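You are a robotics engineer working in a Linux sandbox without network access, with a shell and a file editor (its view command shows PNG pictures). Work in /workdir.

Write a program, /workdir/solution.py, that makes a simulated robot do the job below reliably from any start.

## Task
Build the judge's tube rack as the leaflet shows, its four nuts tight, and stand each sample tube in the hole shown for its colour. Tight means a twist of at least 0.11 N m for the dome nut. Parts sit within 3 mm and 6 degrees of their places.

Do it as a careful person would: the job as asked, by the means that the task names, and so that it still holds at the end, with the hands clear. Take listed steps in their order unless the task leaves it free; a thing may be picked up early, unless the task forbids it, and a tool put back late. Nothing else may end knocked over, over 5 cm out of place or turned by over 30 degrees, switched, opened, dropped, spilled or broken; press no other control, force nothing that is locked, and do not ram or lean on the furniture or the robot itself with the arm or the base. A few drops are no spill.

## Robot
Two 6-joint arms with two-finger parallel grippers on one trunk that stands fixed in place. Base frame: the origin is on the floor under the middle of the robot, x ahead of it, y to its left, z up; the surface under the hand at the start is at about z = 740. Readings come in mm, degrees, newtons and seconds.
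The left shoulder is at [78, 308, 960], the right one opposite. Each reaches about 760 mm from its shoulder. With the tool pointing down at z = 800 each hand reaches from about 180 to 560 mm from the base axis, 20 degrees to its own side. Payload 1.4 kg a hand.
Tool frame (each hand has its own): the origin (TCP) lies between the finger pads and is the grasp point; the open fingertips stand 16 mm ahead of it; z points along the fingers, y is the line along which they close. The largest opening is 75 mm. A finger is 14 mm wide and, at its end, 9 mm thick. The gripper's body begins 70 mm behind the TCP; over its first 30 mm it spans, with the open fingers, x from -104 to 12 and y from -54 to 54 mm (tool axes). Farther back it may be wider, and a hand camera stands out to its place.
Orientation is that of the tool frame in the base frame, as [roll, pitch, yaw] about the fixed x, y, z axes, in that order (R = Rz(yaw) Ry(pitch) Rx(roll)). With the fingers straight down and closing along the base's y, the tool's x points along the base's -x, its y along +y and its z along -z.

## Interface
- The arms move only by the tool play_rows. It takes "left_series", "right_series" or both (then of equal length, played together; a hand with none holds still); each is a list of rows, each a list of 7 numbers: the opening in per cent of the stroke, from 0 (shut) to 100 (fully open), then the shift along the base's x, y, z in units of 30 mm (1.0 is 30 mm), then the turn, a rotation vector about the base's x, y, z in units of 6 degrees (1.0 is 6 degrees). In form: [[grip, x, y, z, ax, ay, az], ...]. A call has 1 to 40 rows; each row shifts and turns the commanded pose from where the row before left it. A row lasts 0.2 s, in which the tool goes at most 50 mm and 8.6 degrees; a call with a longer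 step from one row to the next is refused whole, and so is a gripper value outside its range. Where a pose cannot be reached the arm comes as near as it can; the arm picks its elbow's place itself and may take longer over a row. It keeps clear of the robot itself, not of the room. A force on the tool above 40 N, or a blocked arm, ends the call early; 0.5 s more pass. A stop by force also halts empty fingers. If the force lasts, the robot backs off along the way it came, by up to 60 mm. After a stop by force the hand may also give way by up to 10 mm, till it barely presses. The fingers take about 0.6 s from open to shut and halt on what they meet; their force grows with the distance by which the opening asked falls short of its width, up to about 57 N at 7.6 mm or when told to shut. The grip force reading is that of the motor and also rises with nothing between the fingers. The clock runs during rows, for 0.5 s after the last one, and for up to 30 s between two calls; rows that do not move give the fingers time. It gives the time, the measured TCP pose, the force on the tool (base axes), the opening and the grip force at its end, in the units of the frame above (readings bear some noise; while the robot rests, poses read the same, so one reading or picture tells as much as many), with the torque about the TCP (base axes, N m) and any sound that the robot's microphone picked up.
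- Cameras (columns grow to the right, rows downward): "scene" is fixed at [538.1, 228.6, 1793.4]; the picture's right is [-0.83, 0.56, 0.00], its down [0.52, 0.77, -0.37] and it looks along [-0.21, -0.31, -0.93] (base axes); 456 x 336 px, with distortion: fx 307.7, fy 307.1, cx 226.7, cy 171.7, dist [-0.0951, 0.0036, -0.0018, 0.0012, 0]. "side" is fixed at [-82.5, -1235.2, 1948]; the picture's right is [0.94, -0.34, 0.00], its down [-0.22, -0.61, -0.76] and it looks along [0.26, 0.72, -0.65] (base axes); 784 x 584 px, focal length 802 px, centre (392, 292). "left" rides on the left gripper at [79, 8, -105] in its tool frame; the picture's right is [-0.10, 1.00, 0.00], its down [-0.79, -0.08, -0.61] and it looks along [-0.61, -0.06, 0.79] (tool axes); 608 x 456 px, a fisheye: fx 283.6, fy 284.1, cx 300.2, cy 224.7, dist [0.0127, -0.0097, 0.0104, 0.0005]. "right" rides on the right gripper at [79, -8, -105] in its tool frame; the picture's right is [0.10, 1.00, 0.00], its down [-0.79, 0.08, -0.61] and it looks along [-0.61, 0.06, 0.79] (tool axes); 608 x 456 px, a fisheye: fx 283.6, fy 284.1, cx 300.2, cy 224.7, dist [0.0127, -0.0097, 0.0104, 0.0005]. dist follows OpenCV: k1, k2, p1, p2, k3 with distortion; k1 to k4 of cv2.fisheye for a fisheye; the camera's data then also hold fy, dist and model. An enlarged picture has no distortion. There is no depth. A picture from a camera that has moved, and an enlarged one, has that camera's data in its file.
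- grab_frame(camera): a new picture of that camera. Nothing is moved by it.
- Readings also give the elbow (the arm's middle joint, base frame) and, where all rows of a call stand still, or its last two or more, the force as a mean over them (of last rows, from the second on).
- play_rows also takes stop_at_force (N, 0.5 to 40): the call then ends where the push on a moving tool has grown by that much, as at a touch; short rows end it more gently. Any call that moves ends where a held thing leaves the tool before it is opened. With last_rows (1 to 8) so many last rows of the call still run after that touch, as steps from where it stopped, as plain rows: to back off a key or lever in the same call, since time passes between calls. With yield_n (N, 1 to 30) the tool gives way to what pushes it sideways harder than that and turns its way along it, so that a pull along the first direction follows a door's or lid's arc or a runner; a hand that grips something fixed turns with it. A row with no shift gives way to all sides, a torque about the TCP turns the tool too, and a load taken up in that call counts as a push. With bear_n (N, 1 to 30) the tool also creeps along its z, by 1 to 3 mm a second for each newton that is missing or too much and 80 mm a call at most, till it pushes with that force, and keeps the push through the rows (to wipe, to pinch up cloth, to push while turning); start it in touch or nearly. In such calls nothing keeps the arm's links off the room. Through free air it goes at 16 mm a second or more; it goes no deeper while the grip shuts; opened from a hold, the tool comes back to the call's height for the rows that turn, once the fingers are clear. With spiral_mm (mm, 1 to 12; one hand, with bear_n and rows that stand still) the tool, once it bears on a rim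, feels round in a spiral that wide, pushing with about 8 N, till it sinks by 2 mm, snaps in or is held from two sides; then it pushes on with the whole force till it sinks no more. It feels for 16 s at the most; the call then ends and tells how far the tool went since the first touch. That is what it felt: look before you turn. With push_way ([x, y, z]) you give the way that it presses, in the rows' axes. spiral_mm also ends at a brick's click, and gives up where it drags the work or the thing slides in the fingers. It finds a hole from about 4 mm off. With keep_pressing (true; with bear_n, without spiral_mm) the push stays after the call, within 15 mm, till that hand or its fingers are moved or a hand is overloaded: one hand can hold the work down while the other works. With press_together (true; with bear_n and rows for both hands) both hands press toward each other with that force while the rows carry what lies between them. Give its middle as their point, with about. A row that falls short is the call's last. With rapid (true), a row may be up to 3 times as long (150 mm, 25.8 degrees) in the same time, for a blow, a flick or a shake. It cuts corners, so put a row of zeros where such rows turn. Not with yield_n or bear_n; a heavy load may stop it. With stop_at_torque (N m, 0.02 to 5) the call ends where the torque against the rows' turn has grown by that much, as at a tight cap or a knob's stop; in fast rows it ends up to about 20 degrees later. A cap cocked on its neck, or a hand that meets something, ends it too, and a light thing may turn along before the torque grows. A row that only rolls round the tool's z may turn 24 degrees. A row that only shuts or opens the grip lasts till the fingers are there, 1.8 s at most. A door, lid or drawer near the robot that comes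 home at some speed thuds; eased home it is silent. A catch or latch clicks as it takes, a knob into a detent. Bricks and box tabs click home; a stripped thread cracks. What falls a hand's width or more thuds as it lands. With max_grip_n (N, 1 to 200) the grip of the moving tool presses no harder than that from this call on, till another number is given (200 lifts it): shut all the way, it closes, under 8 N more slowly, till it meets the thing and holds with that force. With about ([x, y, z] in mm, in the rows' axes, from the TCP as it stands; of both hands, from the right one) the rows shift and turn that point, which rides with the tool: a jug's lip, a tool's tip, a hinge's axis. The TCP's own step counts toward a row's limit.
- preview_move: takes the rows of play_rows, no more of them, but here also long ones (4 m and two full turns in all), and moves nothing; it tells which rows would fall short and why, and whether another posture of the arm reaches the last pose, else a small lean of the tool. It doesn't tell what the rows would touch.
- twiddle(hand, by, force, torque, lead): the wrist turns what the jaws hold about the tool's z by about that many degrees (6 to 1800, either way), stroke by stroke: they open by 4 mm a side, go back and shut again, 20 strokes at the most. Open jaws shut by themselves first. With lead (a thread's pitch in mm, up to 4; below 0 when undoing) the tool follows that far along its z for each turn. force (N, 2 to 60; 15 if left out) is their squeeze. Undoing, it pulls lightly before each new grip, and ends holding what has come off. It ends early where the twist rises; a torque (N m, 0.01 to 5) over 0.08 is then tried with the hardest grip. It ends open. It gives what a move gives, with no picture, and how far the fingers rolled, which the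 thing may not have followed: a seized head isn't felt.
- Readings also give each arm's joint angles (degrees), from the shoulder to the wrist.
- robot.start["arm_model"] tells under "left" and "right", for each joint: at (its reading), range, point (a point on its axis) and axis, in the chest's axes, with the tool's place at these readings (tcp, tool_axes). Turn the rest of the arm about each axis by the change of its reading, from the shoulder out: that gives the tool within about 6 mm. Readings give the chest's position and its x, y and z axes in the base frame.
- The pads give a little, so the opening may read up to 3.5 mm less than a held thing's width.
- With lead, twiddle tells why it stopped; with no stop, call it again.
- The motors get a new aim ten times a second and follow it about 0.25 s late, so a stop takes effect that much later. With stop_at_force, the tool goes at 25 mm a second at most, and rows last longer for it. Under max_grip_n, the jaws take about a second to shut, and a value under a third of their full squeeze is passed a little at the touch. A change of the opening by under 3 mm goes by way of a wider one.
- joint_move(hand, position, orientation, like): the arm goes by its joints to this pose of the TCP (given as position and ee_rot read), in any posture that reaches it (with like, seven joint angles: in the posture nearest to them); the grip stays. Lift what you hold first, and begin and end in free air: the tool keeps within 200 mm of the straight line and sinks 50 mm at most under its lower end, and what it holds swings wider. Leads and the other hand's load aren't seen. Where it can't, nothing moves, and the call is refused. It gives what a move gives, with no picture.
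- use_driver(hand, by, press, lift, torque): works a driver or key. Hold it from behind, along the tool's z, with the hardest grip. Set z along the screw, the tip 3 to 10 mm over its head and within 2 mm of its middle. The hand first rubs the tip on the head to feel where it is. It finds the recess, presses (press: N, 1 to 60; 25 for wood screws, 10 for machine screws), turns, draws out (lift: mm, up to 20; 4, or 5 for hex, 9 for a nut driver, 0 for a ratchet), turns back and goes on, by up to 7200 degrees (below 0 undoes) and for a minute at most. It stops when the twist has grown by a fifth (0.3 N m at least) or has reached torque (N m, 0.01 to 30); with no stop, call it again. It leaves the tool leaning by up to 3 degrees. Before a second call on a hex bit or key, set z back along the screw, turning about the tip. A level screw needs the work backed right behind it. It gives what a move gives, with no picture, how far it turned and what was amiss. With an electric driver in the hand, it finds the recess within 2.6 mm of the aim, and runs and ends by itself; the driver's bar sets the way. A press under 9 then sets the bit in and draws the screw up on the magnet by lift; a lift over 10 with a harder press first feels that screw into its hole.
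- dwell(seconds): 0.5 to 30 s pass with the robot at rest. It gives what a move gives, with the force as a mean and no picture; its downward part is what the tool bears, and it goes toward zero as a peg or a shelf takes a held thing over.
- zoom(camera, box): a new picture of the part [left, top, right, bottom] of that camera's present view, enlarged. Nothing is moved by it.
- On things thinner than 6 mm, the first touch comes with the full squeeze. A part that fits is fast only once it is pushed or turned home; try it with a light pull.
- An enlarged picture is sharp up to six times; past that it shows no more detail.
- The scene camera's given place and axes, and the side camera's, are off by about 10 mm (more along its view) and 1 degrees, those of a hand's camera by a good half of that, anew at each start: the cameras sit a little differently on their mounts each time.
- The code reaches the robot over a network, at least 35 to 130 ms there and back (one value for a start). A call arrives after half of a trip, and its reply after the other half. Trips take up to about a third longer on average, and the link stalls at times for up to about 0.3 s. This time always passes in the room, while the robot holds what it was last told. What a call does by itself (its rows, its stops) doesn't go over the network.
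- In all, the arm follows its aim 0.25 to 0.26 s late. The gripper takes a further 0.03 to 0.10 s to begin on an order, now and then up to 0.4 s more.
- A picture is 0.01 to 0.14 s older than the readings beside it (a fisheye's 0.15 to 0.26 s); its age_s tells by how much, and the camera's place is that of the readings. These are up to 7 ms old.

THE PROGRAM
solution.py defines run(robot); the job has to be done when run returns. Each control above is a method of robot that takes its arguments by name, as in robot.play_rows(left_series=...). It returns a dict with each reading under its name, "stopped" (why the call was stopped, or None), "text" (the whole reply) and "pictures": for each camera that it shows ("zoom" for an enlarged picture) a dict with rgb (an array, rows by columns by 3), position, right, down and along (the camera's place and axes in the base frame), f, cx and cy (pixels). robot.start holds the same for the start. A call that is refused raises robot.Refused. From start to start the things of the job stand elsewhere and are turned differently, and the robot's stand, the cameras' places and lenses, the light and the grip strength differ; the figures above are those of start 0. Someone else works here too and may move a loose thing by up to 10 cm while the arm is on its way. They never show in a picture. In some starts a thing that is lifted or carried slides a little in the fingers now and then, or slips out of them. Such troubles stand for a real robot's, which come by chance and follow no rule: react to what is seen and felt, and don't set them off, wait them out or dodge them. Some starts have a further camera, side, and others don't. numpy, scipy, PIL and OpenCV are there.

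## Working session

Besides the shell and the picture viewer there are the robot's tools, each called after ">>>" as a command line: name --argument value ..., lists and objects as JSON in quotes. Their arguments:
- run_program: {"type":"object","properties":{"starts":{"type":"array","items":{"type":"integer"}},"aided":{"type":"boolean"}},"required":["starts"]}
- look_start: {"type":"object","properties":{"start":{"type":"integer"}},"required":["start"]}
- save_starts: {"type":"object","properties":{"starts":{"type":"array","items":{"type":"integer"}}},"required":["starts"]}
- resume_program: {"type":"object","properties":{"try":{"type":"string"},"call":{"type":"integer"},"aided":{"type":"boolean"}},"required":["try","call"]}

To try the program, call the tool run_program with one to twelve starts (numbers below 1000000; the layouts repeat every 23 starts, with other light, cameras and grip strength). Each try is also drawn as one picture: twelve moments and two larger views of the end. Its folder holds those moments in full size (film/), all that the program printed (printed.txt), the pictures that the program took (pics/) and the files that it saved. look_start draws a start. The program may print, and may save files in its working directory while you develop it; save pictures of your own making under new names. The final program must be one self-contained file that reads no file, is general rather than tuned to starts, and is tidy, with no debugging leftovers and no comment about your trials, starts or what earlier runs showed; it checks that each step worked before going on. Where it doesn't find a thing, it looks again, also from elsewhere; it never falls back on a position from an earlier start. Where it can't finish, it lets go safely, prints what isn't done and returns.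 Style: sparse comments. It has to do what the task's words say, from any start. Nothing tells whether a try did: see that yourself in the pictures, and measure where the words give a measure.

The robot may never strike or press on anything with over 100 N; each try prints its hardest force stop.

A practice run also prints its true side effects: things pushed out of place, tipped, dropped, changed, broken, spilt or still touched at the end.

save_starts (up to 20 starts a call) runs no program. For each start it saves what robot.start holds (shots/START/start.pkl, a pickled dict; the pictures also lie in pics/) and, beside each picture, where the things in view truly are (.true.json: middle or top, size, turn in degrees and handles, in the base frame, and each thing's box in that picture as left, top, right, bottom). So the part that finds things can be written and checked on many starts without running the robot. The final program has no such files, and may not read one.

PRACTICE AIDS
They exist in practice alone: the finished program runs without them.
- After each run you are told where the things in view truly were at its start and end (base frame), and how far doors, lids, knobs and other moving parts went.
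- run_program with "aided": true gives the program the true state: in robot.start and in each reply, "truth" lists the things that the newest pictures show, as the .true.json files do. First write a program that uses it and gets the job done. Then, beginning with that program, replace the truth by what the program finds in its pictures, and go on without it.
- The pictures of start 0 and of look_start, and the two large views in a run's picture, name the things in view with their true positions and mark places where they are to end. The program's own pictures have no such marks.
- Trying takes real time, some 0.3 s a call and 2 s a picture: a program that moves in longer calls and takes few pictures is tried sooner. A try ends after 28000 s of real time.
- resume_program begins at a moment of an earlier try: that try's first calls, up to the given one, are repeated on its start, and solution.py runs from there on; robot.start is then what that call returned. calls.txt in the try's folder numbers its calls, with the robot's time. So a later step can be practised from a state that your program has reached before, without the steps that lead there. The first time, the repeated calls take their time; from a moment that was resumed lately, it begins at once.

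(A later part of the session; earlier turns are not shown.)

>>> resume_program --try "022_start26" --call 505

```text
start 26: the program ran to its end; ended at 930 s after 144 calls; force stops 0; side effects: none; picture: runs/023_start26/film.png
truly, at the start (base frame, mm): rack base middle [395.0, -150.0, 779.0], turned 174.0 degrees; short spacer middle [373.0, 41.0, 747.0], turned -143.0 degrees; long spacer middle [338.0, 191.0, 759.0], turned -147.0 degrees; short spacer middle [588.0, 199.0, 747.0], turned -108.0 degrees; long spacer middle [608.0, 32.0, 759.0], turned -111.0 degrees; short spacer middle [316.0, -4.0, 747.0], turned -180.0 degrees; long spacer middle [699.0, 92.0, 759.0], turned 1.0 degrees; short spacer middle [317.0, 108.0, 747.0], turned -4.0 degrees; long spacer middle [677.0, 47.0, 759.0], turned 31.0 degrees; holed acrylic plate middle [526.0, -65.0, 756.0], turned -92.0 degrees; holed acrylic plate middle [616.0, -68.0, 756.0], turned -92.0 degrees; blue-capped sample tube middle [429.0, -319.0, 802.0], turned -107.0 degrees; blue-capped sample tube middle [368.0, -347.0, 802.0], turned -107.0 degrees; green-capped sample tube middle [395.0, -262.0, 802.0], turned -107.0 degrees; green-capped sample tube middle [416.0, -362.0, 802.0], turned -107.0 degrees; yellow-capped sample tube middle [442.0, -276.0, 802.0], turned -107.0 degrees
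truly, at the end (base frame, mm): rack base middle [396.0, -150.0, 779.0], turned 174.0 degrees; short spacer middle [334.0, -133.0, 758.0], turned 172.0 degrees; long spacer middle [460.0, -145.0, 788.0], turned -140.0 degrees; short spacer middle [331.0, -170.0, 758.0], turned 168.0 degrees; long spacer middle [456.0, -182.0, 788.0], turned -136.0 degrees; long spacer middle [331.0, -170.0, 788.0], turned -54.0 degrees; short spacer middle [460.0, -145.0, 758.0], turned -86.0 degrees; long spacer middle [334.0, -132.0, 788.0], turned 12.0 degrees; holed acrylic plate middle [396.0, -158.0, 767.0], turned 174.0 degrees; holed acrylic plate middle [395.0, -158.0, 809.0], turned 174.0 degrees; blue-capped sample tube middle [429.0, -319.0, 802.0], turned -107.0 degrees; blue-capped sample tube middle [368.0, -347.0, 802.0], turned -107.0 degrees; green-capped sample tube middle [395.0, -262.0, 802.0], turned -107.0 degrees; green-capped sample tube middle [416.0, -362.0, 802.0], turned -107.0 degrees; yellow-capped sample tube middle [442.0, -276.0, 802.0], turned -107.0 degrees; red-capped sample tube middle [381.0, -304.0, 802.0], turned -107.0 degrees
```

```bash
cd /workdir; wc -l src/*.py dev/x_*.py; grep -n "stroke" runs/023_start26/log.txt | head -100
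```

```text
   204 src/a_geom.py
   339 src/b_vision.py
   154 src/c_hand.py
   133 src/d_room.py
   216 src/e_calib.py
   212 src/f_find.py
   151 src/g_scene.py
   120 src/h_plan.py
   260 src/i_work.py
    42 dev/x_a.py
    19 dev/x_b.py
    48 dev/x_c.py
    51 dev/x_common.py
    15 dev/x_d.py
    55 dev/x_dev.py
    17 dev/x_e.py
    28 dev/x_f.py
    35 dev/x_g.py
    38 dev/x_h.py
    23 dev/x_i.py
    17 dev/x_j.py
    24 dev/x_k.py
    22 dev/x_parts.py
    47 dev/x_survey.py
  2270 total
5:  743 stroke 0 100 behind 0.1 Mz 0.01 op 14.8 16.9 []
7:  745 stroke 0 85 behind -0.1 Mz -0.06 op 14.8 16.9 []
9:  746 stroke 0 70 behind 0.2 Mz 0.05 op 14.8 17.2 []
11:  747 stroke 0 55 behind 0.0 Mz 0.01 op 14.8 17.0 []
13:  749 stroke 0 40 behind 0.3 Mz 0.04 op 14.8 17.2 []
15:  750 stroke 0 25 behind 0.3 Mz 0.04 op 14.8 17.2 []
17:  752 stroke 0 10 behind 0.3 Mz 0.06 op 14.8 16.9 []
19:  753 stroke 0 -5 behind 0.2 Mz 0.02 op 14.8 16.5 []
31:  765 stroke 1 100 behind 0.1 Mz 0.03 op 14.6 17.3 []
33:  766 stroke 1 85 behind -0.1 Mz 0.04 op 14.6 17.0 []
35:  768 stroke 1 70 behind 0.2 Mz 0.04 op 14.6 16.9 []
37:  769 stroke 1 55 behind 0.0 Mz 0.06 op 14.6 17.1 []
39:  770 stroke 1 40 behind 0.4 Mz 0.01 op 14.6 17.6 []
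41:  772 stroke 1 25 behind 0.6 Mz 0.01 op 14.6 17.0 []
43:  773 stroke 1 10 behind 0.3 Mz 0.04 op 14.6 17.4 []
45:  775 stroke 1 -5 behind 0.3 Mz 0.05 op 14.6 17.3 []
57:  786 stroke 2 100 behind 0.1 Mz 0.01 op 14.6 18.4 []
59:  788 stroke 2 85 behind 0.2 Mz 0.01 op 14.6 17.6 []
61:  789 stroke 2 70 behind -0.1 Mz 0.03 op 14.6 17.6 []
63:  791 stroke 2 55 behind 0.4 Mz 0.05 op 14.6 17.7 []
65:  792 stroke 2 40 behind 0.3 Mz 0.02 op 14.6 17.3 []
67:  794 stroke 2 25 behind 0.5 Mz 0.05 op 14.6 18.3 []
69:  795 stroke 2 10 behind 0.4 Mz 0.03 op 14.6 17.3 []
71:  796 stroke 2 -5 behind 0.5 Mz 0.08 op 14.6 17.6 []
83:  808 stroke 3 100 behind 0.2 Mz 0.02 op 14.4 17.2 []
85:  810 stroke 3 85 behind -0.1 Mz 0.02 op 14.4 17.3 []
87:  811 stroke 3 70 behind 0.2 Mz 0.05 op 14.4 17.0 []
89:  812 stroke 3 55 behind 0.4 Mz 0.03 op 14.4 16.8 []
91:  814 stroke 3 40 behind 0.2 Mz 0.05 op 14.4 17.4 []
93:  815 stroke 3 25 behind 0.3 Mz 0.04 op 14.4 16.9 []
95:  817 stroke 3 10 behind 0.6 Mz 0.01 op 14.4 17.0 []
97:  818 stroke 3 -5 behind 0.5 Mz 0.05 op 14.4 17.4 []
109:  830 stroke 4 100 behind 0.0 Mz 0.02 op 14.7 17.1 []
111:  831 stroke 4 85 behind 0.1 Mz 0.04 op 14.7 17.7 []
113:  833 stroke 4 70 behind 0.1 Mz 0.01 op 14.7 17.0 []
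115:  834 stroke 4 55 behind 0.4 Mz 0.01 op 14.7 17.3 []
117:  836 stroke 4 40 behind 0.1 Mz 0.04 op 14.7 17.6 []
119:  837 stroke 4 25 behind 0.2 Mz 0.05 op 14.7 17.5 []
121:  838 stroke 4 10 behind 0.2 Mz 0.04 op 14.7 17.2 []
123:  840 stroke 4 -5 behind 0.2 Mz 0.03 op 14.7 17.5 []
135:  852 stroke 5 100 behind 0.2 Mz 0.02 op 14.6 17.8 []
137:  853 stroke 5 85 behind 0.4 Mz 0.03 op 14.6 17.5 []
139:  854 stroke 5 70 behind 0.3 Mz 0.02 op 14.6 18.2 []
141:  856 stroke 5 55 behind 0.1 Mz 0.03 op 14.6 17.5 []
143:  857 stroke 5 40 behind 0.3 Mz 0.04 op 14.6 16.6 []
145:  859 stroke 5 25 behind 0.5 Mz 0.0 op 14.6 17.3 []
147:  860 stroke 5 10 behind 0.3 Mz 0.0 op 14.6 17.5 []
149:  862 stroke 5 -5 behind 0.4 Mz 0.02 op 14.6 17.8 []
161:  873 stroke 6 100 behind 0.2 Mz 0.06 op 14.5 17.3 []
163:  874 stroke 6 85 behind 0.3 Mz 0.04 op 14.5 17.9 []
165:  876 stroke 6 70 behind 0.3 Mz 0.08 op 14.5 17.8 []
167:  877 stroke 6 55 behind 0.0 Mz 0.06 op 14.5 17.1 []
169:  879 stroke 6 40 behind 0.2 Mz 0.01 op 14.5 18.2 []
171:  880 stroke 6 25 behind 0.4 Mz 0.04 op 14.5 17.4 []
173:  882 stroke 6 10 behind 0.5 Mz 0.02 op 14.5 17.5 []
175:  883 stroke 6 -5 behind 0.4 Mz 0.03 op 14.5 17.6 []
187:  895 stroke 7 100 behind 0.4 Mz 0.05 op 14.7 17.6 []
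189:  896 stroke 7 85 behind 0.2 Mz 0.05 op 14.7 17.7 []
191:  898 stroke 7 70 behind 0.1 Mz 0.05 op 14.7 17.9 []
193:  899 stroke 7 55 behind 0.5 Mz 0.02 op 14.7 17.9 []
195:  901 stroke 7 40 behind 0.4 Mz 0.06 op 14.7 17.4 []
197:  902 stroke 7 25 behind 0.4 Mz 0.07 op 14.7 17.9 []
199:  904 stroke 7 10 behind 0.2 Mz 0.01 op 14.7 17.5 []
201:  905 stroke 7 -5 behind 0.4 Mz 0.04 op 14.7 17.8 []
213:  917 stroke 8 100 behind 0.2 Mz 0.04 op 14.6 17.6 []
215:  918 stroke 8 85 behind 0.1 Mz 0.02 op 14.6 18.0 []
217:  920 stroke 8 70 behind 0.2 Mz 0.06 op 14.6 17.8 []
219:  921 stroke 8 55 behind 0.3 Mz 0.02 op 14.6 17.6 []
221:  922 stroke 8 40 behind 0.1 Mz 0.04 op 14.6 17.3 []
223:  924 stroke 8 25 behind 0.8 Mz 0.04 op 14.6 17.7 []
225:  925 stroke 8 10 behind 0.9 Mz 0.03 op 14.6 17.4 []
227:  927 stroke 8 -5 behind 0.7 Mz 0.08 op 14.6 17.0 []
```

```bash
cd /workdir; cat src/a_geom.py src/b_vision.py
```

```text
"""Builds the tube rack and stands the sample tubes in it as the leaflet shows.

Lengths are in mm, angles in radians, poses are 4x4 matrices in the base frame.
"""
import copy
import itertools

import cv2
import numpy as np
from numpy.linalg import inv, norm
from scipy.spatial.transform import Rotation

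DEG = np.pi / 180
EX, EY, EZ = np.eye(3)
TABLE = 740.0
MAP_X, MAP_Y = (160, 904), (-620, 682)
SIZES = {"short": (14, 6), "long": (38, 6), "nut": (19, 7.7), "tube": (112, 8.3)}
COUNTS = {"base": 1, "plate": 2, "short": 4, "long": 4, "nut": 4, "tube": 6}


# ---------------------------------------------------------------- geometry

def turn(vector):
    return cv2.Rodrigues(np.array(vector, float))[0]


def turn_vector(R):
    return Rotation.from_matrix(R[:3, :3]).as_rotvec()


def frame(p=(0, 0, 0), R=None):
    M = np.eye(4)
    M[:3, 3] = p
    if R is not None:
        M[:3, :3] = R
    return M


def flat(p, yaw=0.0):
    return frame(p, turn(EZ * yaw))


def step(x):
    return frame(x[:3], turn(x[3:]))


def unstep(M):
    return np.r_[M[:3, 3], turn_vector(M)]


def apply(M, P):
    return np.asarray(P, float) @ M[:3, :3].T + M[:3, 3]


def shifted(M, d):
    return frame(M[:3, 3] + d, M[:3, :3])


def yaw_of(M):
    return np.arctan2(M[1, 0], M[0, 0])


def wrap(a, period=2 * np.pi):
    return (a + period / 2) % period - period / 2


def unit(v):
    return v / np.maximum(norm(v, axis=-1, keepdims=True), 1e-9)


def cross(a, b):
    a, b = np.asarray(a), np.asarray(b)
    return a[..., [1, 2, 0]] * b[..., [2, 0, 1]] - a[..., [2, 0, 1]] * b[..., [1, 2, 0]]


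def adjoint(M):
    A = np.zeros((6, 6))
    A[:3, :3] = A[3:, 3:] = M[:3, :3]
    A[:3, 3:] = cross(M[:3, 3], M[:3, :3].T).T
    return A


def facing(heading, lean=0.0, roll=0.0):
    """Tool axes for fingers that point down and lean toward a heading, away from their camera."""
    return turn(EZ * heading) @ turn(EY * (np.pi - lean)) @ turn(EZ * roll)


def grid(*axes):
    return np.stack(np.meshgrid(*axes, indexing="ij"), -1).reshape(-1, len(axes))


# ---------------------------------------------------------------- kinematics

LINKS = np.array([(0, 0, 0), (20, 0, 0), (0, 0, 264), (-60, 0, 245), (0, 0, 74), (0, 0, 35)], float)
AXES = (2, 1, 1, 1, 0, 2)
TCP = np.array([44, 0, 131.3])
LOWER = np.array([-140, -88, 2, -88, -88, -118]) * DEG
UPPER = np.array([140, 118, 175, 88, 88, 118]) * DEG
STRAIGHT = np.arctan2(60, 245)
LINK_WEIGHTS = np.array([0, 1.4, 1.0, 0.45, 0.4, 0.7]) * 9.81e-3
LINK_CENTRES = np.array([(0, 0, 0), (0, 0, 132), (-50, 0, 125), (-10, 0, 55), (0, 0, 10), (10, 0, 45)], float)


def chain(root, q, flaws=None):
    """The frames of the six joints and of the tool."""
    M, frames = frame(root), []
    for j in range(6):
        M = M @ (frame(LINKS[j]) if flaws is None else flaws[j]) @ frame(R=turn(np.eye(3)[AXES[j]] * q[j]))
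        frames.append(M)
    return frames + [M @ frame(TCP)]


def joints_for(root, M):
    """Joint angles of the ideal arm, elbow up, and by how much the pose is out of its reach."""
    R = M[:3, :3]
    wrist = M[:3, 3] - R @ (TCP + LINKS[5]) - root
    swing = np.arctan2(wrist[1], wrist[0])
    A = turn(-EZ * swing) @ R
    pitch = np.arctan2(A[0, 2], A[2, 2]) % (2 * np.pi)
    out, up = np.hypot(*wrist[:2]) - 20 - 74 * np.sin(pitch), wrist[2] - 74 * np.cos(pitch)
    upper, fore, span = 264, norm(LINKS[3]), np.hypot(out, up)
    bend = np.arccos(np.clip((span ** 2 - upper ** 2 - fore ** 2) / (2 * upper * fore), -1, 1))
    lift = np.arctan2(out, up) - np.arctan2(fore * np.sin(bend), upper + fore * np.cos(bend))
    q = [swing, lift, bend + STRAIGHT, pitch - lift - bend - STRAIGHT,
         -np.arcsin(np.clip(A[1, 2], -1, 1)), np.arctan2(A[1, 0], A[1, 1])]
    return np.array(q), span - upper - fore


def gravity_torques(frames):
    centres = np.array([apply(F, c) for F, c in zip(frames, LINK_CENTRES)])
    return np.array([cross(LINK_WEIGHTS[j:] @ (centres[j:] - frames[j][:3, 3]), -EZ) @ frames[j][:3, AXES[j]]
                     for j in range(6)])


class ArmModel:
    """Where tool and camera truly are for given joint readings.

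    The parameters are a small displacement of each joint and of the camera, and for each joint
    its sag, two terms of uneven gearing and its play.
    """

    def __init__(self, root, mount):
        self.root, self.nominal_mount = root, mount
        flaws = np.tile([0.4, 0.4, 0.4, 0.1 * DEG, 0.1 * DEG, 0.1 * DEG], (6, 1))
        flaws[0, :5] = 3, 3, 3, 0.5 * DEG, 0.5 * DEG
        flaws[range(6), 3 + np.array(AXES)] = np.array([1, 1.5, 1.5, 2.5, 2.5, 3]) * DEG
        bends = np.array([[0, 0.1, 0.15, 0.4, 0.6, 0.6], [0.2] * 6, [0.2] * 6, [0.05] * 6]) * DEG
        self.spread = np.r_[flaws.ravel(), 3, 3, 6.5, [0.37 * DEG] * 3, bends.ravel()]
        self.usual = np.r_[np.zeros(60), [-0.07 * DEG] * 6]
        self.set(np.zeros(66))

    def set(self, scaled):
        self.scaled = scaled
        x = self.usual + scaled * self.spread
        self.flaws = [frame(LINKS[j]) @ step(x[6 * j:6 * j + 6]) for j in range(6)]
        self.offsets = x[:36].reshape(6, 6)[range(6), 3 + np.array(AXES)]
        self.mount = self.nominal_mount @ step(x[36:42])
        self.bends = x[42:].reshape(4, 6)

    def causes(self, q, slack):
        return np.array([gravity_torques(chain(self.root, q)), np.sin(2 * q), np.cos(2 * q), slack])

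    def frames(self, q, causes):
        return chain(self.root, q + np.sum(self.bends * causes, 0), self.flaws)

    def tool(self, q, slack):
        return self.frames(q, self.causes(q, slack))[6]

    def camera(self, q, causes):
        """The camera's pose, and its motion in its own axes for each scaled parameter."""
        frames = self.frames(q, causes)
        pose = frames[6] @ self.mount
        back = inv(pose)
        before = [frame(self.root)] + frames[:5]
        blocks = [adjoint(back @ F @ flaw) for F, flaw in zip(before, self.flaws)]
        about = np.array([A[:, 3 + axis] for A, axis in zip(blocks, AXES)]).T
        return pose, np.hstack(blocks + [np.eye(6)] + [about * c for c in causes]) * self.spread

    def guess(self, M):
        q, short = joints_for(self.root, M)
        return q - self.offsets, short

    def solve(self, M, slack, q=None):
        """The joint readings that bring the tool to a pose, or None."""
        q = self.guess(M)[0] if q is None else q.copy()
        q[2] = max(q[2], STRAIGHT + 8 * DEG)
        causes = self.causes(q, slack)
        weights = np.array([1, 1, 1, 200, 200, 200])
        for attempt in range(10):
            frames = self.frames(q, causes)
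            back = inv(frames[6])
            error = unstep(back @ M) * weights
            if norm(error) < 0.05:
                return q
            J = np.array([adjoint(back @ F)[:, 3 + axis] * weights for F, axis in zip(frames, AXES)]).T
            q = q + np.clip(np.linalg.solve(J.T @ J + 4 * np.eye(6), J.T @ error), -0.3, 0.3)
            if attempt < 2:
                causes = self.causes(q, slack)
        return None


def joint_room(q):
    """The least angle left to a joint's end or to the straightened elbow."""
    return min((q - LOWER).min(), (UPPER - q).min(), q[2] - STRAIGHT - 3 * DEG)


# ---------------------------------------------------------------- pictures

def sample(image, uv):
    points = uv.reshape(-1, uv.shape[-2], 2).astype(np.float32)
    values = [cv2.remap(image, points[i:i + 30000], None, cv2.INTER_LINEAR, borderMode=cv2.BORDER_REPLICATE)
              for i in range(0, len(points), 30000)]
    return np.concatenate(values).reshape(uv.shape[:-1] + image.shape[2:])


def camera_pose(data):
    U, _, V = np.linalg.svd(np.c_[data["right"], data["down"], data["along"]])
    return frame(data["position"], U @ V)


class Picture:
    def __init__(self, data):
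        self.rgb = data["rgb"]
        self.size = np.array(self.rgb.shape[1::-1])
        self.focal = np.array([data["f"], data.get("fy", data["f"])])
        self.centre = np.array([data["cx"], data["cy"]])
        self.lens = np.r_[data["dist"][::-1], 1] if data.get("model") == "fisheye" else None
        self.pose = camera_pose(data)
        self.cache = {}
        self.free = np.zeros(self.rgb.shape[:2], np.uint8)
        self.free[3:-3, 3:-3] = 1
        if self.lens is not None:
            self.free &= cv2.circle(np.zeros_like(self.free), np.int32(self.centre), 300, 1, -1)

    @property
    def grey(self):
        if "grey" not in self.cache:
            self.cache["grey"] = self.rgb.mean(2, dtype=np.float32)
        return self.cache["grey"]

    def pixels(self, P):
        """Pixels of points given in the camera's axes."""
        if self.lens is None:
            return P[..., :2] / np.maximum(P[..., 2:], 1) * self.focal + self.centre
        r = np.maximum(np.hypot(P[..., 0], P[..., 1]), 1e-9)
        angle = np.arctan2(r, P[..., 2])
        return P[..., :2] * (angle * np.polyval(self.lens, angle ** 2) / r)[..., None] * self.focal + self.centre

    def project(self, P):
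        return self.pixels(apply(inv(self.pose), P))

    def rays(self, uv):
        x = (np.asarray(uv, float) - self.centre) / self.focal
        if self.lens is None:
            local = unit(np.concatenate([x, np.ones_like(x[..., :1])], -1))
        else:
            r = angle = np.maximum(norm(x, axis=-1, keepdims=True), 1e-9)
            for _ in range(5):
                angle = r / np.polyval(self.lens, angle ** 2)
            local = np.concatenate([x * np.sin(angle) / r, np.cos(angle)], -1)
        return local @ self.pose[:3, :3].T

    def at_height(self, uv, z):
        rays = self.rays(uv)
        return self.pose[:3, 3] + rays * (z - self.pose[2, 3]) / np.minimum(rays[..., 2:], -1e-3)

    def shows(self, uv):
        u = np.clip(np.round(uv), 0, self.size - 1).astype(int)
        return self.free[u[..., 1], u[..., 0]] > 0

    def scale(self, point):
        """Pixels to the millimetre at a point."""
        d = point - self.pose[:3, 3]
        return self.focal[0] / (norm(d) if self.lens is not None else max(d @ self.pose[:3, 2], 1))

    def hide(self, points):
        uv = np.clip(self.project(points), -5000, 5000)
        cv2.fillConvexPoly(self.free, cv2.convexHull(np.int32(np.round(uv))), 0)

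    def in_colour(self):
        """The same picture, dark where it is colourful."""
        twin = copy.copy(self)
        red, green, blue = cv2.split(self.rgb)
        twin.cache = {"grey": 255 - np.float32(cv2.max(cv2.max(red, green), blue) - cv2.min(cv2.min(red, green), blue))}
        return twin

    def slopes(self, blur):
        """Directions of the brightness gradient, shortened where it is weak."""
        if self.cache.get("blur") != blur:
            soft = cv2.GaussianBlur(self.grey, (0, 0), blur)
            across, down = [cv2.Sobel(soft, cv2.CV_32F, i, 1 - i, scale=blur * 2.5 / 8) for i in (1, 0)]
            length = np.sqrt(across ** 2 + down ** 2 + 16)
            self.cache.update(blur=blur, slopes=np.int16(1000 * cv2.merge([across / length, down / length])))
        return self.cache["slopes"]


# ---------------------------------------------------------------- outlines
# An outline gives, for the camera's place in the thing's axes, one row for each point of a visible
# edge: the point, the edge's direction, the way outward, and +1 / -1 / 0 for brighter / darker /
# either on that side.

def edge(points, along, outward, sign=0):
    points = np.asarray(points, float).reshape(-1, 3)
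    rows = np.empty((len(points), 10))
    rows[:, :3], rows[:, 3:6], rows[:, 6:9], rows[:, 9] = points, along, outward, sign
    return rows


def line_edge(a, b, outward, sign=0, spacing=3.0):
    a, b = np.array(a, float), np.array(b, float)
    n = max(2, round(norm(b - a) / spacing))
    return edge(a + np.outer((np.arange(n) + 0.5) / n, b - a), unit(b - a), outward, sign)


def circle_edge(centre, radius, count, sign=0):
    a = (np.arange(count) + 0.5) * 2 * np.pi / count
    out = np.c_[np.cos(a), np.sin(a), 0 * a]
    return edge(centre + out * abs(radius), cross(EZ, out), out * np.sign(radius), sign)


def faces_camera(rows, camera):
    return np.sum((camera - rows[:, :3]) * rows[:, 6:9], 1) > 0


def rectangle_edge(x, y, z, sign, spacing=3.0):
    return np.vstack([line_edge((s * x, 1 - y, z), (s * x, y - 1, z), s * EX, sign, spacing) for s in (1, -1)]
                     + [line_edge((1 - x, s * y, z), (x - 1, s * y, z), s * EY, sign, spacing) for s in (1, -1)])


def slab_outline(rows, camera, thickness):
    rows = rows.copy()
    rows[faces_camera(rows, camera), 2] -= thickness
    return rows


def side_edges(camera, centre, radius, low, high, sign=0, spacing=1.5):
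    """The two sides of an upright cylinder."""
    d = (camera - centre) * (1, 1, 0)
    if norm(d) < 1.5 * radius:
        return np.zeros((0, 10))
    spread = np.arccos(radius / norm(d))
    outs = [turn(EZ * s * spread) @ unit(d) for s in (1, -1)]
    return np.vstack([line_edge(centre + radius * out + EZ * low, centre + radius * out + EZ * high, out, sign, spacing)
                      for out in outs])


def ball_edge(camera, centre, radius, count):
    view = unit(camera - centre)
    across = unit(cross(view, EZ + 1e-3 * EX))
    rows = circle_edge(np.zeros(3), radius, count)
    rows[:, :9] = (rows[:, :9].reshape(-1, 3) @ [across, cross(view, across), view]).reshape(-1, 9)
    rows[:, :3] += centre
    return rows


RODS = grid((-63.0, 63.0), (-19.0, 19.0), (0.0,))
HOLES = grid((-32.0, 0.0, 32.0), (-14.5, 14.5), (0.0,))
PEGS = grid((-50.0, 0.0), (-75.0, -25.0, 25.0, 75.0), (0.0,))
BOARD_TOP, BASE_TOP, PLATE_TOP, ROD_TIP = TABLE + 8, TABLE + 11, TABLE + 18, 68.0
SLAB = rectangle_edge(74, 29, 0, 1)
PLATE = np.vstack([SLAB] + [circle_edge(c, -9, 16, 1) for c in HOLES] + [circle_edge(c, -3.25, 8, 1) for c in RODS])
FINGER = np.array([(8.47, 15.64, -35.65), (7.72, 6.88, -12.58), (6.69, 2.73, 16.08), (5.68, 0.22, 16.47),
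                   (-6.44, -0.19, 14.01), (-36.08, 1.0, -21.25)])


def board_outline(camera):
    return rectangle_edge(75, 100, 0, 1, 5)


def cap_outline(camera):
    rows = [side_edges(camera, np.zeros(3), 8.5, 99, 111, 1)]
    for z, end_shows in ((98, camera[2] < 98), (112, camera[2] > 112)):
        rim = circle_edge(EZ * z, 8.5, 28, 1)
        rows.append(rim[faces_camera(rim, camera) != end_shows])
    return np.vstack(rows)


def plate_outline(camera):
    return slab_outline(PLATE, camera, 4)


def label_outline(camera):
    rows = line_edge((-29, -29, -2), (29, -29, -2), EY, -1, 2)
    if camera[1] > -29:
        rows[:, 2] = 0
    return rows


def base_outline(camera):
    rim = slab_outline(SLAB, camera, 8)
    rim = rim[(rim[:, 1] > -28) | (abs(rim[:, 0]) > 42)]
    rods = [side_edges(camera, c, 2.45, 2, ROD_TIP - 2, 0, 6) for c in RODS]
    return np.vstack([rim, label_outline(camera)] + rods)


def spacer_outline(camera, length):
    rows = [side_edges(camera, np.zeros(3), 6, 1, length - 1, 0, length / 9)]
    for z, end_shows in ((0, camera[2] < -10), (length, camera[2] > length + 10)):
        rim = circle_edge(EZ * z, 5.6 if end_shows else 6, 24)
        rows += [rim, circle_edge(EZ * z, -3.8, 14)] if end_shows else [rim[faces_camera(rim, camera)]]
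    return np.vstack(rows)


def nut_outline(camera):
    corners = np.array([turn(EZ * a * DEG)[:, 0] for a in range(0, 360, 60)]) * 8.85
    outs = unit(corners + np.roll(corners, -1, 0))
    shows, rows = outs @ camera > 7.7, []
    for i, (a, b) in enumerate(zip(corners, np.roll(corners, -1, 0))):
        rows += [line_edge(a + EZ * z, b + EZ * z, outs[i], 0, 1.8)
                 for z, end_shows in ((0, camera[2] < 0), (10.5, camera[2] > 10.5)) if end_shows or shows[i]]
        if shows[i] or shows[i - 1]:
            rows.append(line_edge(a + EZ, a + EZ * 9.5, unit(a), 0, 2.5))
    rows, centre = np.vstack(rows), EZ * 12
    rays, to_dome = unit(camera - rows[:, :3]), centre - rows[:, :3]
    rows = rows[(np.sum(to_dome * rays, 1) < 0) | (norm(cross(to_dome, rays), axis=1) > 7.1)]
    dome = ball_edge(camera, centre, 7.1, 30)
    return np.vstack([rows, dome[dome[:, 2] > 11]])


def finger_outline(opening):
    rows = []
    for s in (1, -1):
        corners = (FINGER + (0, opening / 2, 0)) * (1, s, 1)
        for a, b, outward, spacing in zip(corners, corners[1:], (EY * s, EY * s, EZ, -EY * s, -EY * s), (3, 3, 1.3, 3, 4)):
            rows.append(line_edge(a + 0.1 * (b - a), b + 0.1 * (a - b), outward, 1, spacing))
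    return np.vstack(rows)


def moved_outline(outline, M):
    def moved(camera):
        rows = outline(apply(inv(M), camera)).copy()
        rows[:, :9] = (rows[:, :9].reshape(-1, 3) @ M[:3, :3].T).reshape(-1, 9)
        rows[:, :3] += M[:3, 3]
        return rows
    return moved


OUTLINES = {"board": board_outline, "base": base_outline, "plate": plate_outline, "nut": nut_outline, "tube": cap_outline,
            "slab": lambda camera: slab_outline(SLAB, camera, 5),
            "short": lambda camera: spacer_outline(camera, 14), "long": lambda camera: spacer_outline(camera, 38)}


# ---------------------------------------------------------------- fitting outlines to a picture

def lay_over(picture, pose, rows):
    """Pixels and outward pixel normals of an outline's points."""
    M = inv(picture.pose) @ pose
    uv, ahead, out = picture.pixels(apply(M, rows[:, :3] + 0.05 * np.array([0 * rows[:, :3], rows[:, 3:6], rows[:, 6:9]])))
    normals = unit((ahead - uv)[:, ::-1] * (1, -1))
    return uv, normals * np.where(np.sum(normals * (out - uv), 1) < 0, -1, 1)[:, None]


def seen_from(picture, pose, outline):
    return outline(apply(inv(pose), picture.pose[:3, 3]))


def agreement(slopes, uv, normals, signs):
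    g = sample(slopes, uv) * np.float32(0.001)
    across = np.sum(g * normals, -1)
    along = abs(g[..., 0] * normals[:, 1] - g[..., 1] * normals[:, 0])
    return np.where(signs == 0, abs(across), across * signs) - 0.7 * along


def support(picture, pose, outline, blur=1.0):
    """How well the picture's edges bear an outline out (1 at best), and the share of it that is in view."""
    rows = seen_from(picture, pose, outline)
    uv, normals = lay_over(picture, pose, rows)
    shown = picture.shows(uv)
    if shown.sum() < 8:
        return 0.0, 0.0
    near = uv + normals * np.array([-0.6, 0, 0.6])[:, None, None] * blur
    return agreement(picture.slopes(blur), near, normals, rows[:, 9]).max(0)[shown].mean(), shown.mean()


def slide(picture, poses, outline, reach, blur):
    """The best of some poses once shifted across the view by up to reach (mm), and its score."""
    best = (-1.0, poses[0])
    for pose in poses:
        rows = seen_from(picture, pose, outline)
        rows = rows[::max(1, len(rows) // 90)]
        uv, normals = lay_over(picture, pose, rows)
        n = int(reach * picture.scale(pose[:3, 3]) / blur / 1.3) + 1
        shifts = grid(*[np.arange(-n, n + 1) * blur * 1.3] * 2)
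        moved = uv + shifts[:, None]
        scores = np.mean(agreement(picture.slopes(blur), moved, normals, rows[:, 9]) * picture.shows(moved), 1)
        if scores.max() > best[0]:
            middle = apply(pose, rows[:, :3].mean(0))
            ray = picture.rays(picture.project(middle) + shifts[scores.argmax()])
            best = (scores.max(), shifted(pose, picture.pose[:3, 3] + ray * norm(middle - picture.pose[:3, 3]) - middle))
    return best[1], best[0]


def find_edges(picture, uv, normals, signs, window):
    s = np.arange(-window - 1.5, window + 1.51, 0.5)
    line = uv[:, None] + normals[:, None] * s[:, None]
    sideways = normals[:, None, ::-1] * (1, -1)
    profile = sum(sample(picture.grey, line + sideways * k) for k in (-1, 0, 1)) / 3
    rise = profile[:, 3:] - profile[:, :-3]
    rise = np.where(signs[:, None] == 0, abs(rise), rise * signs[:, None])
    s = (s[3:] + s[:-3]) / 2
    left, here, right = rise[:, :-2], rise[:, 1:-1], rise[:, 2:]
    peaks = np.where((here >= left) & (here > right), np.sqrt(np.maximum(here, 0)), 0) * np.exp(-(s[1:-1] / window) ** 2)
    pick = (np.arange(len(uv)), peaks.argmax(1))
    left, here, right = left[pick], here[pick], right[pick]
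    offset = s[1:-1][pick[1]] + 0.25 * (left - right) / np.minimum(left - 2 * here + right, -1e-6)
    strength = np.where(peaks[pick] > 0, here ** 2 / (here ** 2 + 25), 0)
    return np.where(strength > 0, offset, 0), strength * picture.shows(uv)


def fit(picture, pose, outline, spread, window, expected=None):
    """Draws an outline onto the picture's edges.

    spread tells how far each of the pose's six freedoms (own axes) may stray from the expected pose.
    Returns the pose and what the picture alone tells about these freedoms, as an information matrix.
    """
    expected = pose if expected is None else expected
    prior = 1 / np.maximum(np.array(spread, float) * (1, 1, 1, DEG, DEG, DEG), 1e-5) ** 2
    least = 1.6 if picture.lens is not None else 2.2
    information = np.zeros((6, 6))
    for window in np.geomspace(max(window, least), least, 5):
        rows = seen_from(picture, pose, outline)
        uv, normals = lay_over(picture, pose, rows)
        offsets, strength = find_edges(picture, uv, normals, rows[:, 9], window)
        P = rows[:, :3]
        nudged = picture.pixels(apply(inv(picture.pose) @ pose, P + 0.05 * np.eye(3)[:, None]))
        gradient = np.sum((nudged - uv) * normals, -1).T / 0.05
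        J = np.hstack([gradient, cross(P, gradient)])
        strayed, x = unstep(inv(expected) @ pose), np.zeros(6)
        for width in (window, window / 2, window / 3, window / 3):
            weights = strength / (1 + ((offsets - J @ x) / width) ** 2) ** 2 / (0.45 * window) ** 2
            information = J.T @ (J * weights[:, None])
            x = np.linalg.solve(information + np.diag(prior), J.T @ (weights * offsets) - prior * strayed)
        pose = pose @ step(x)
    return pose, information


def locate(picture, poses, outline, reach, spread, expected=None):
    """Fits an outline from the best of some poses that may be off by up to reach. Returns its support and pose."""
    blur = max(1.2, round(0.35 * picture.scale(poses[0][:3, 3]), 1), reach * picture.scale(poses[0][:3, 3]) / 30)
    pose = slide(picture, poses, outline, reach, blur)[0]
    pose = fit(picture, pose, outline, spread, 2.5 * blur, expected)[0]
    score, share = support(picture, pose, outline, 1.0 if picture.lens is not None else 1.5)
    return score * min(1, share / 0.25), pose
```

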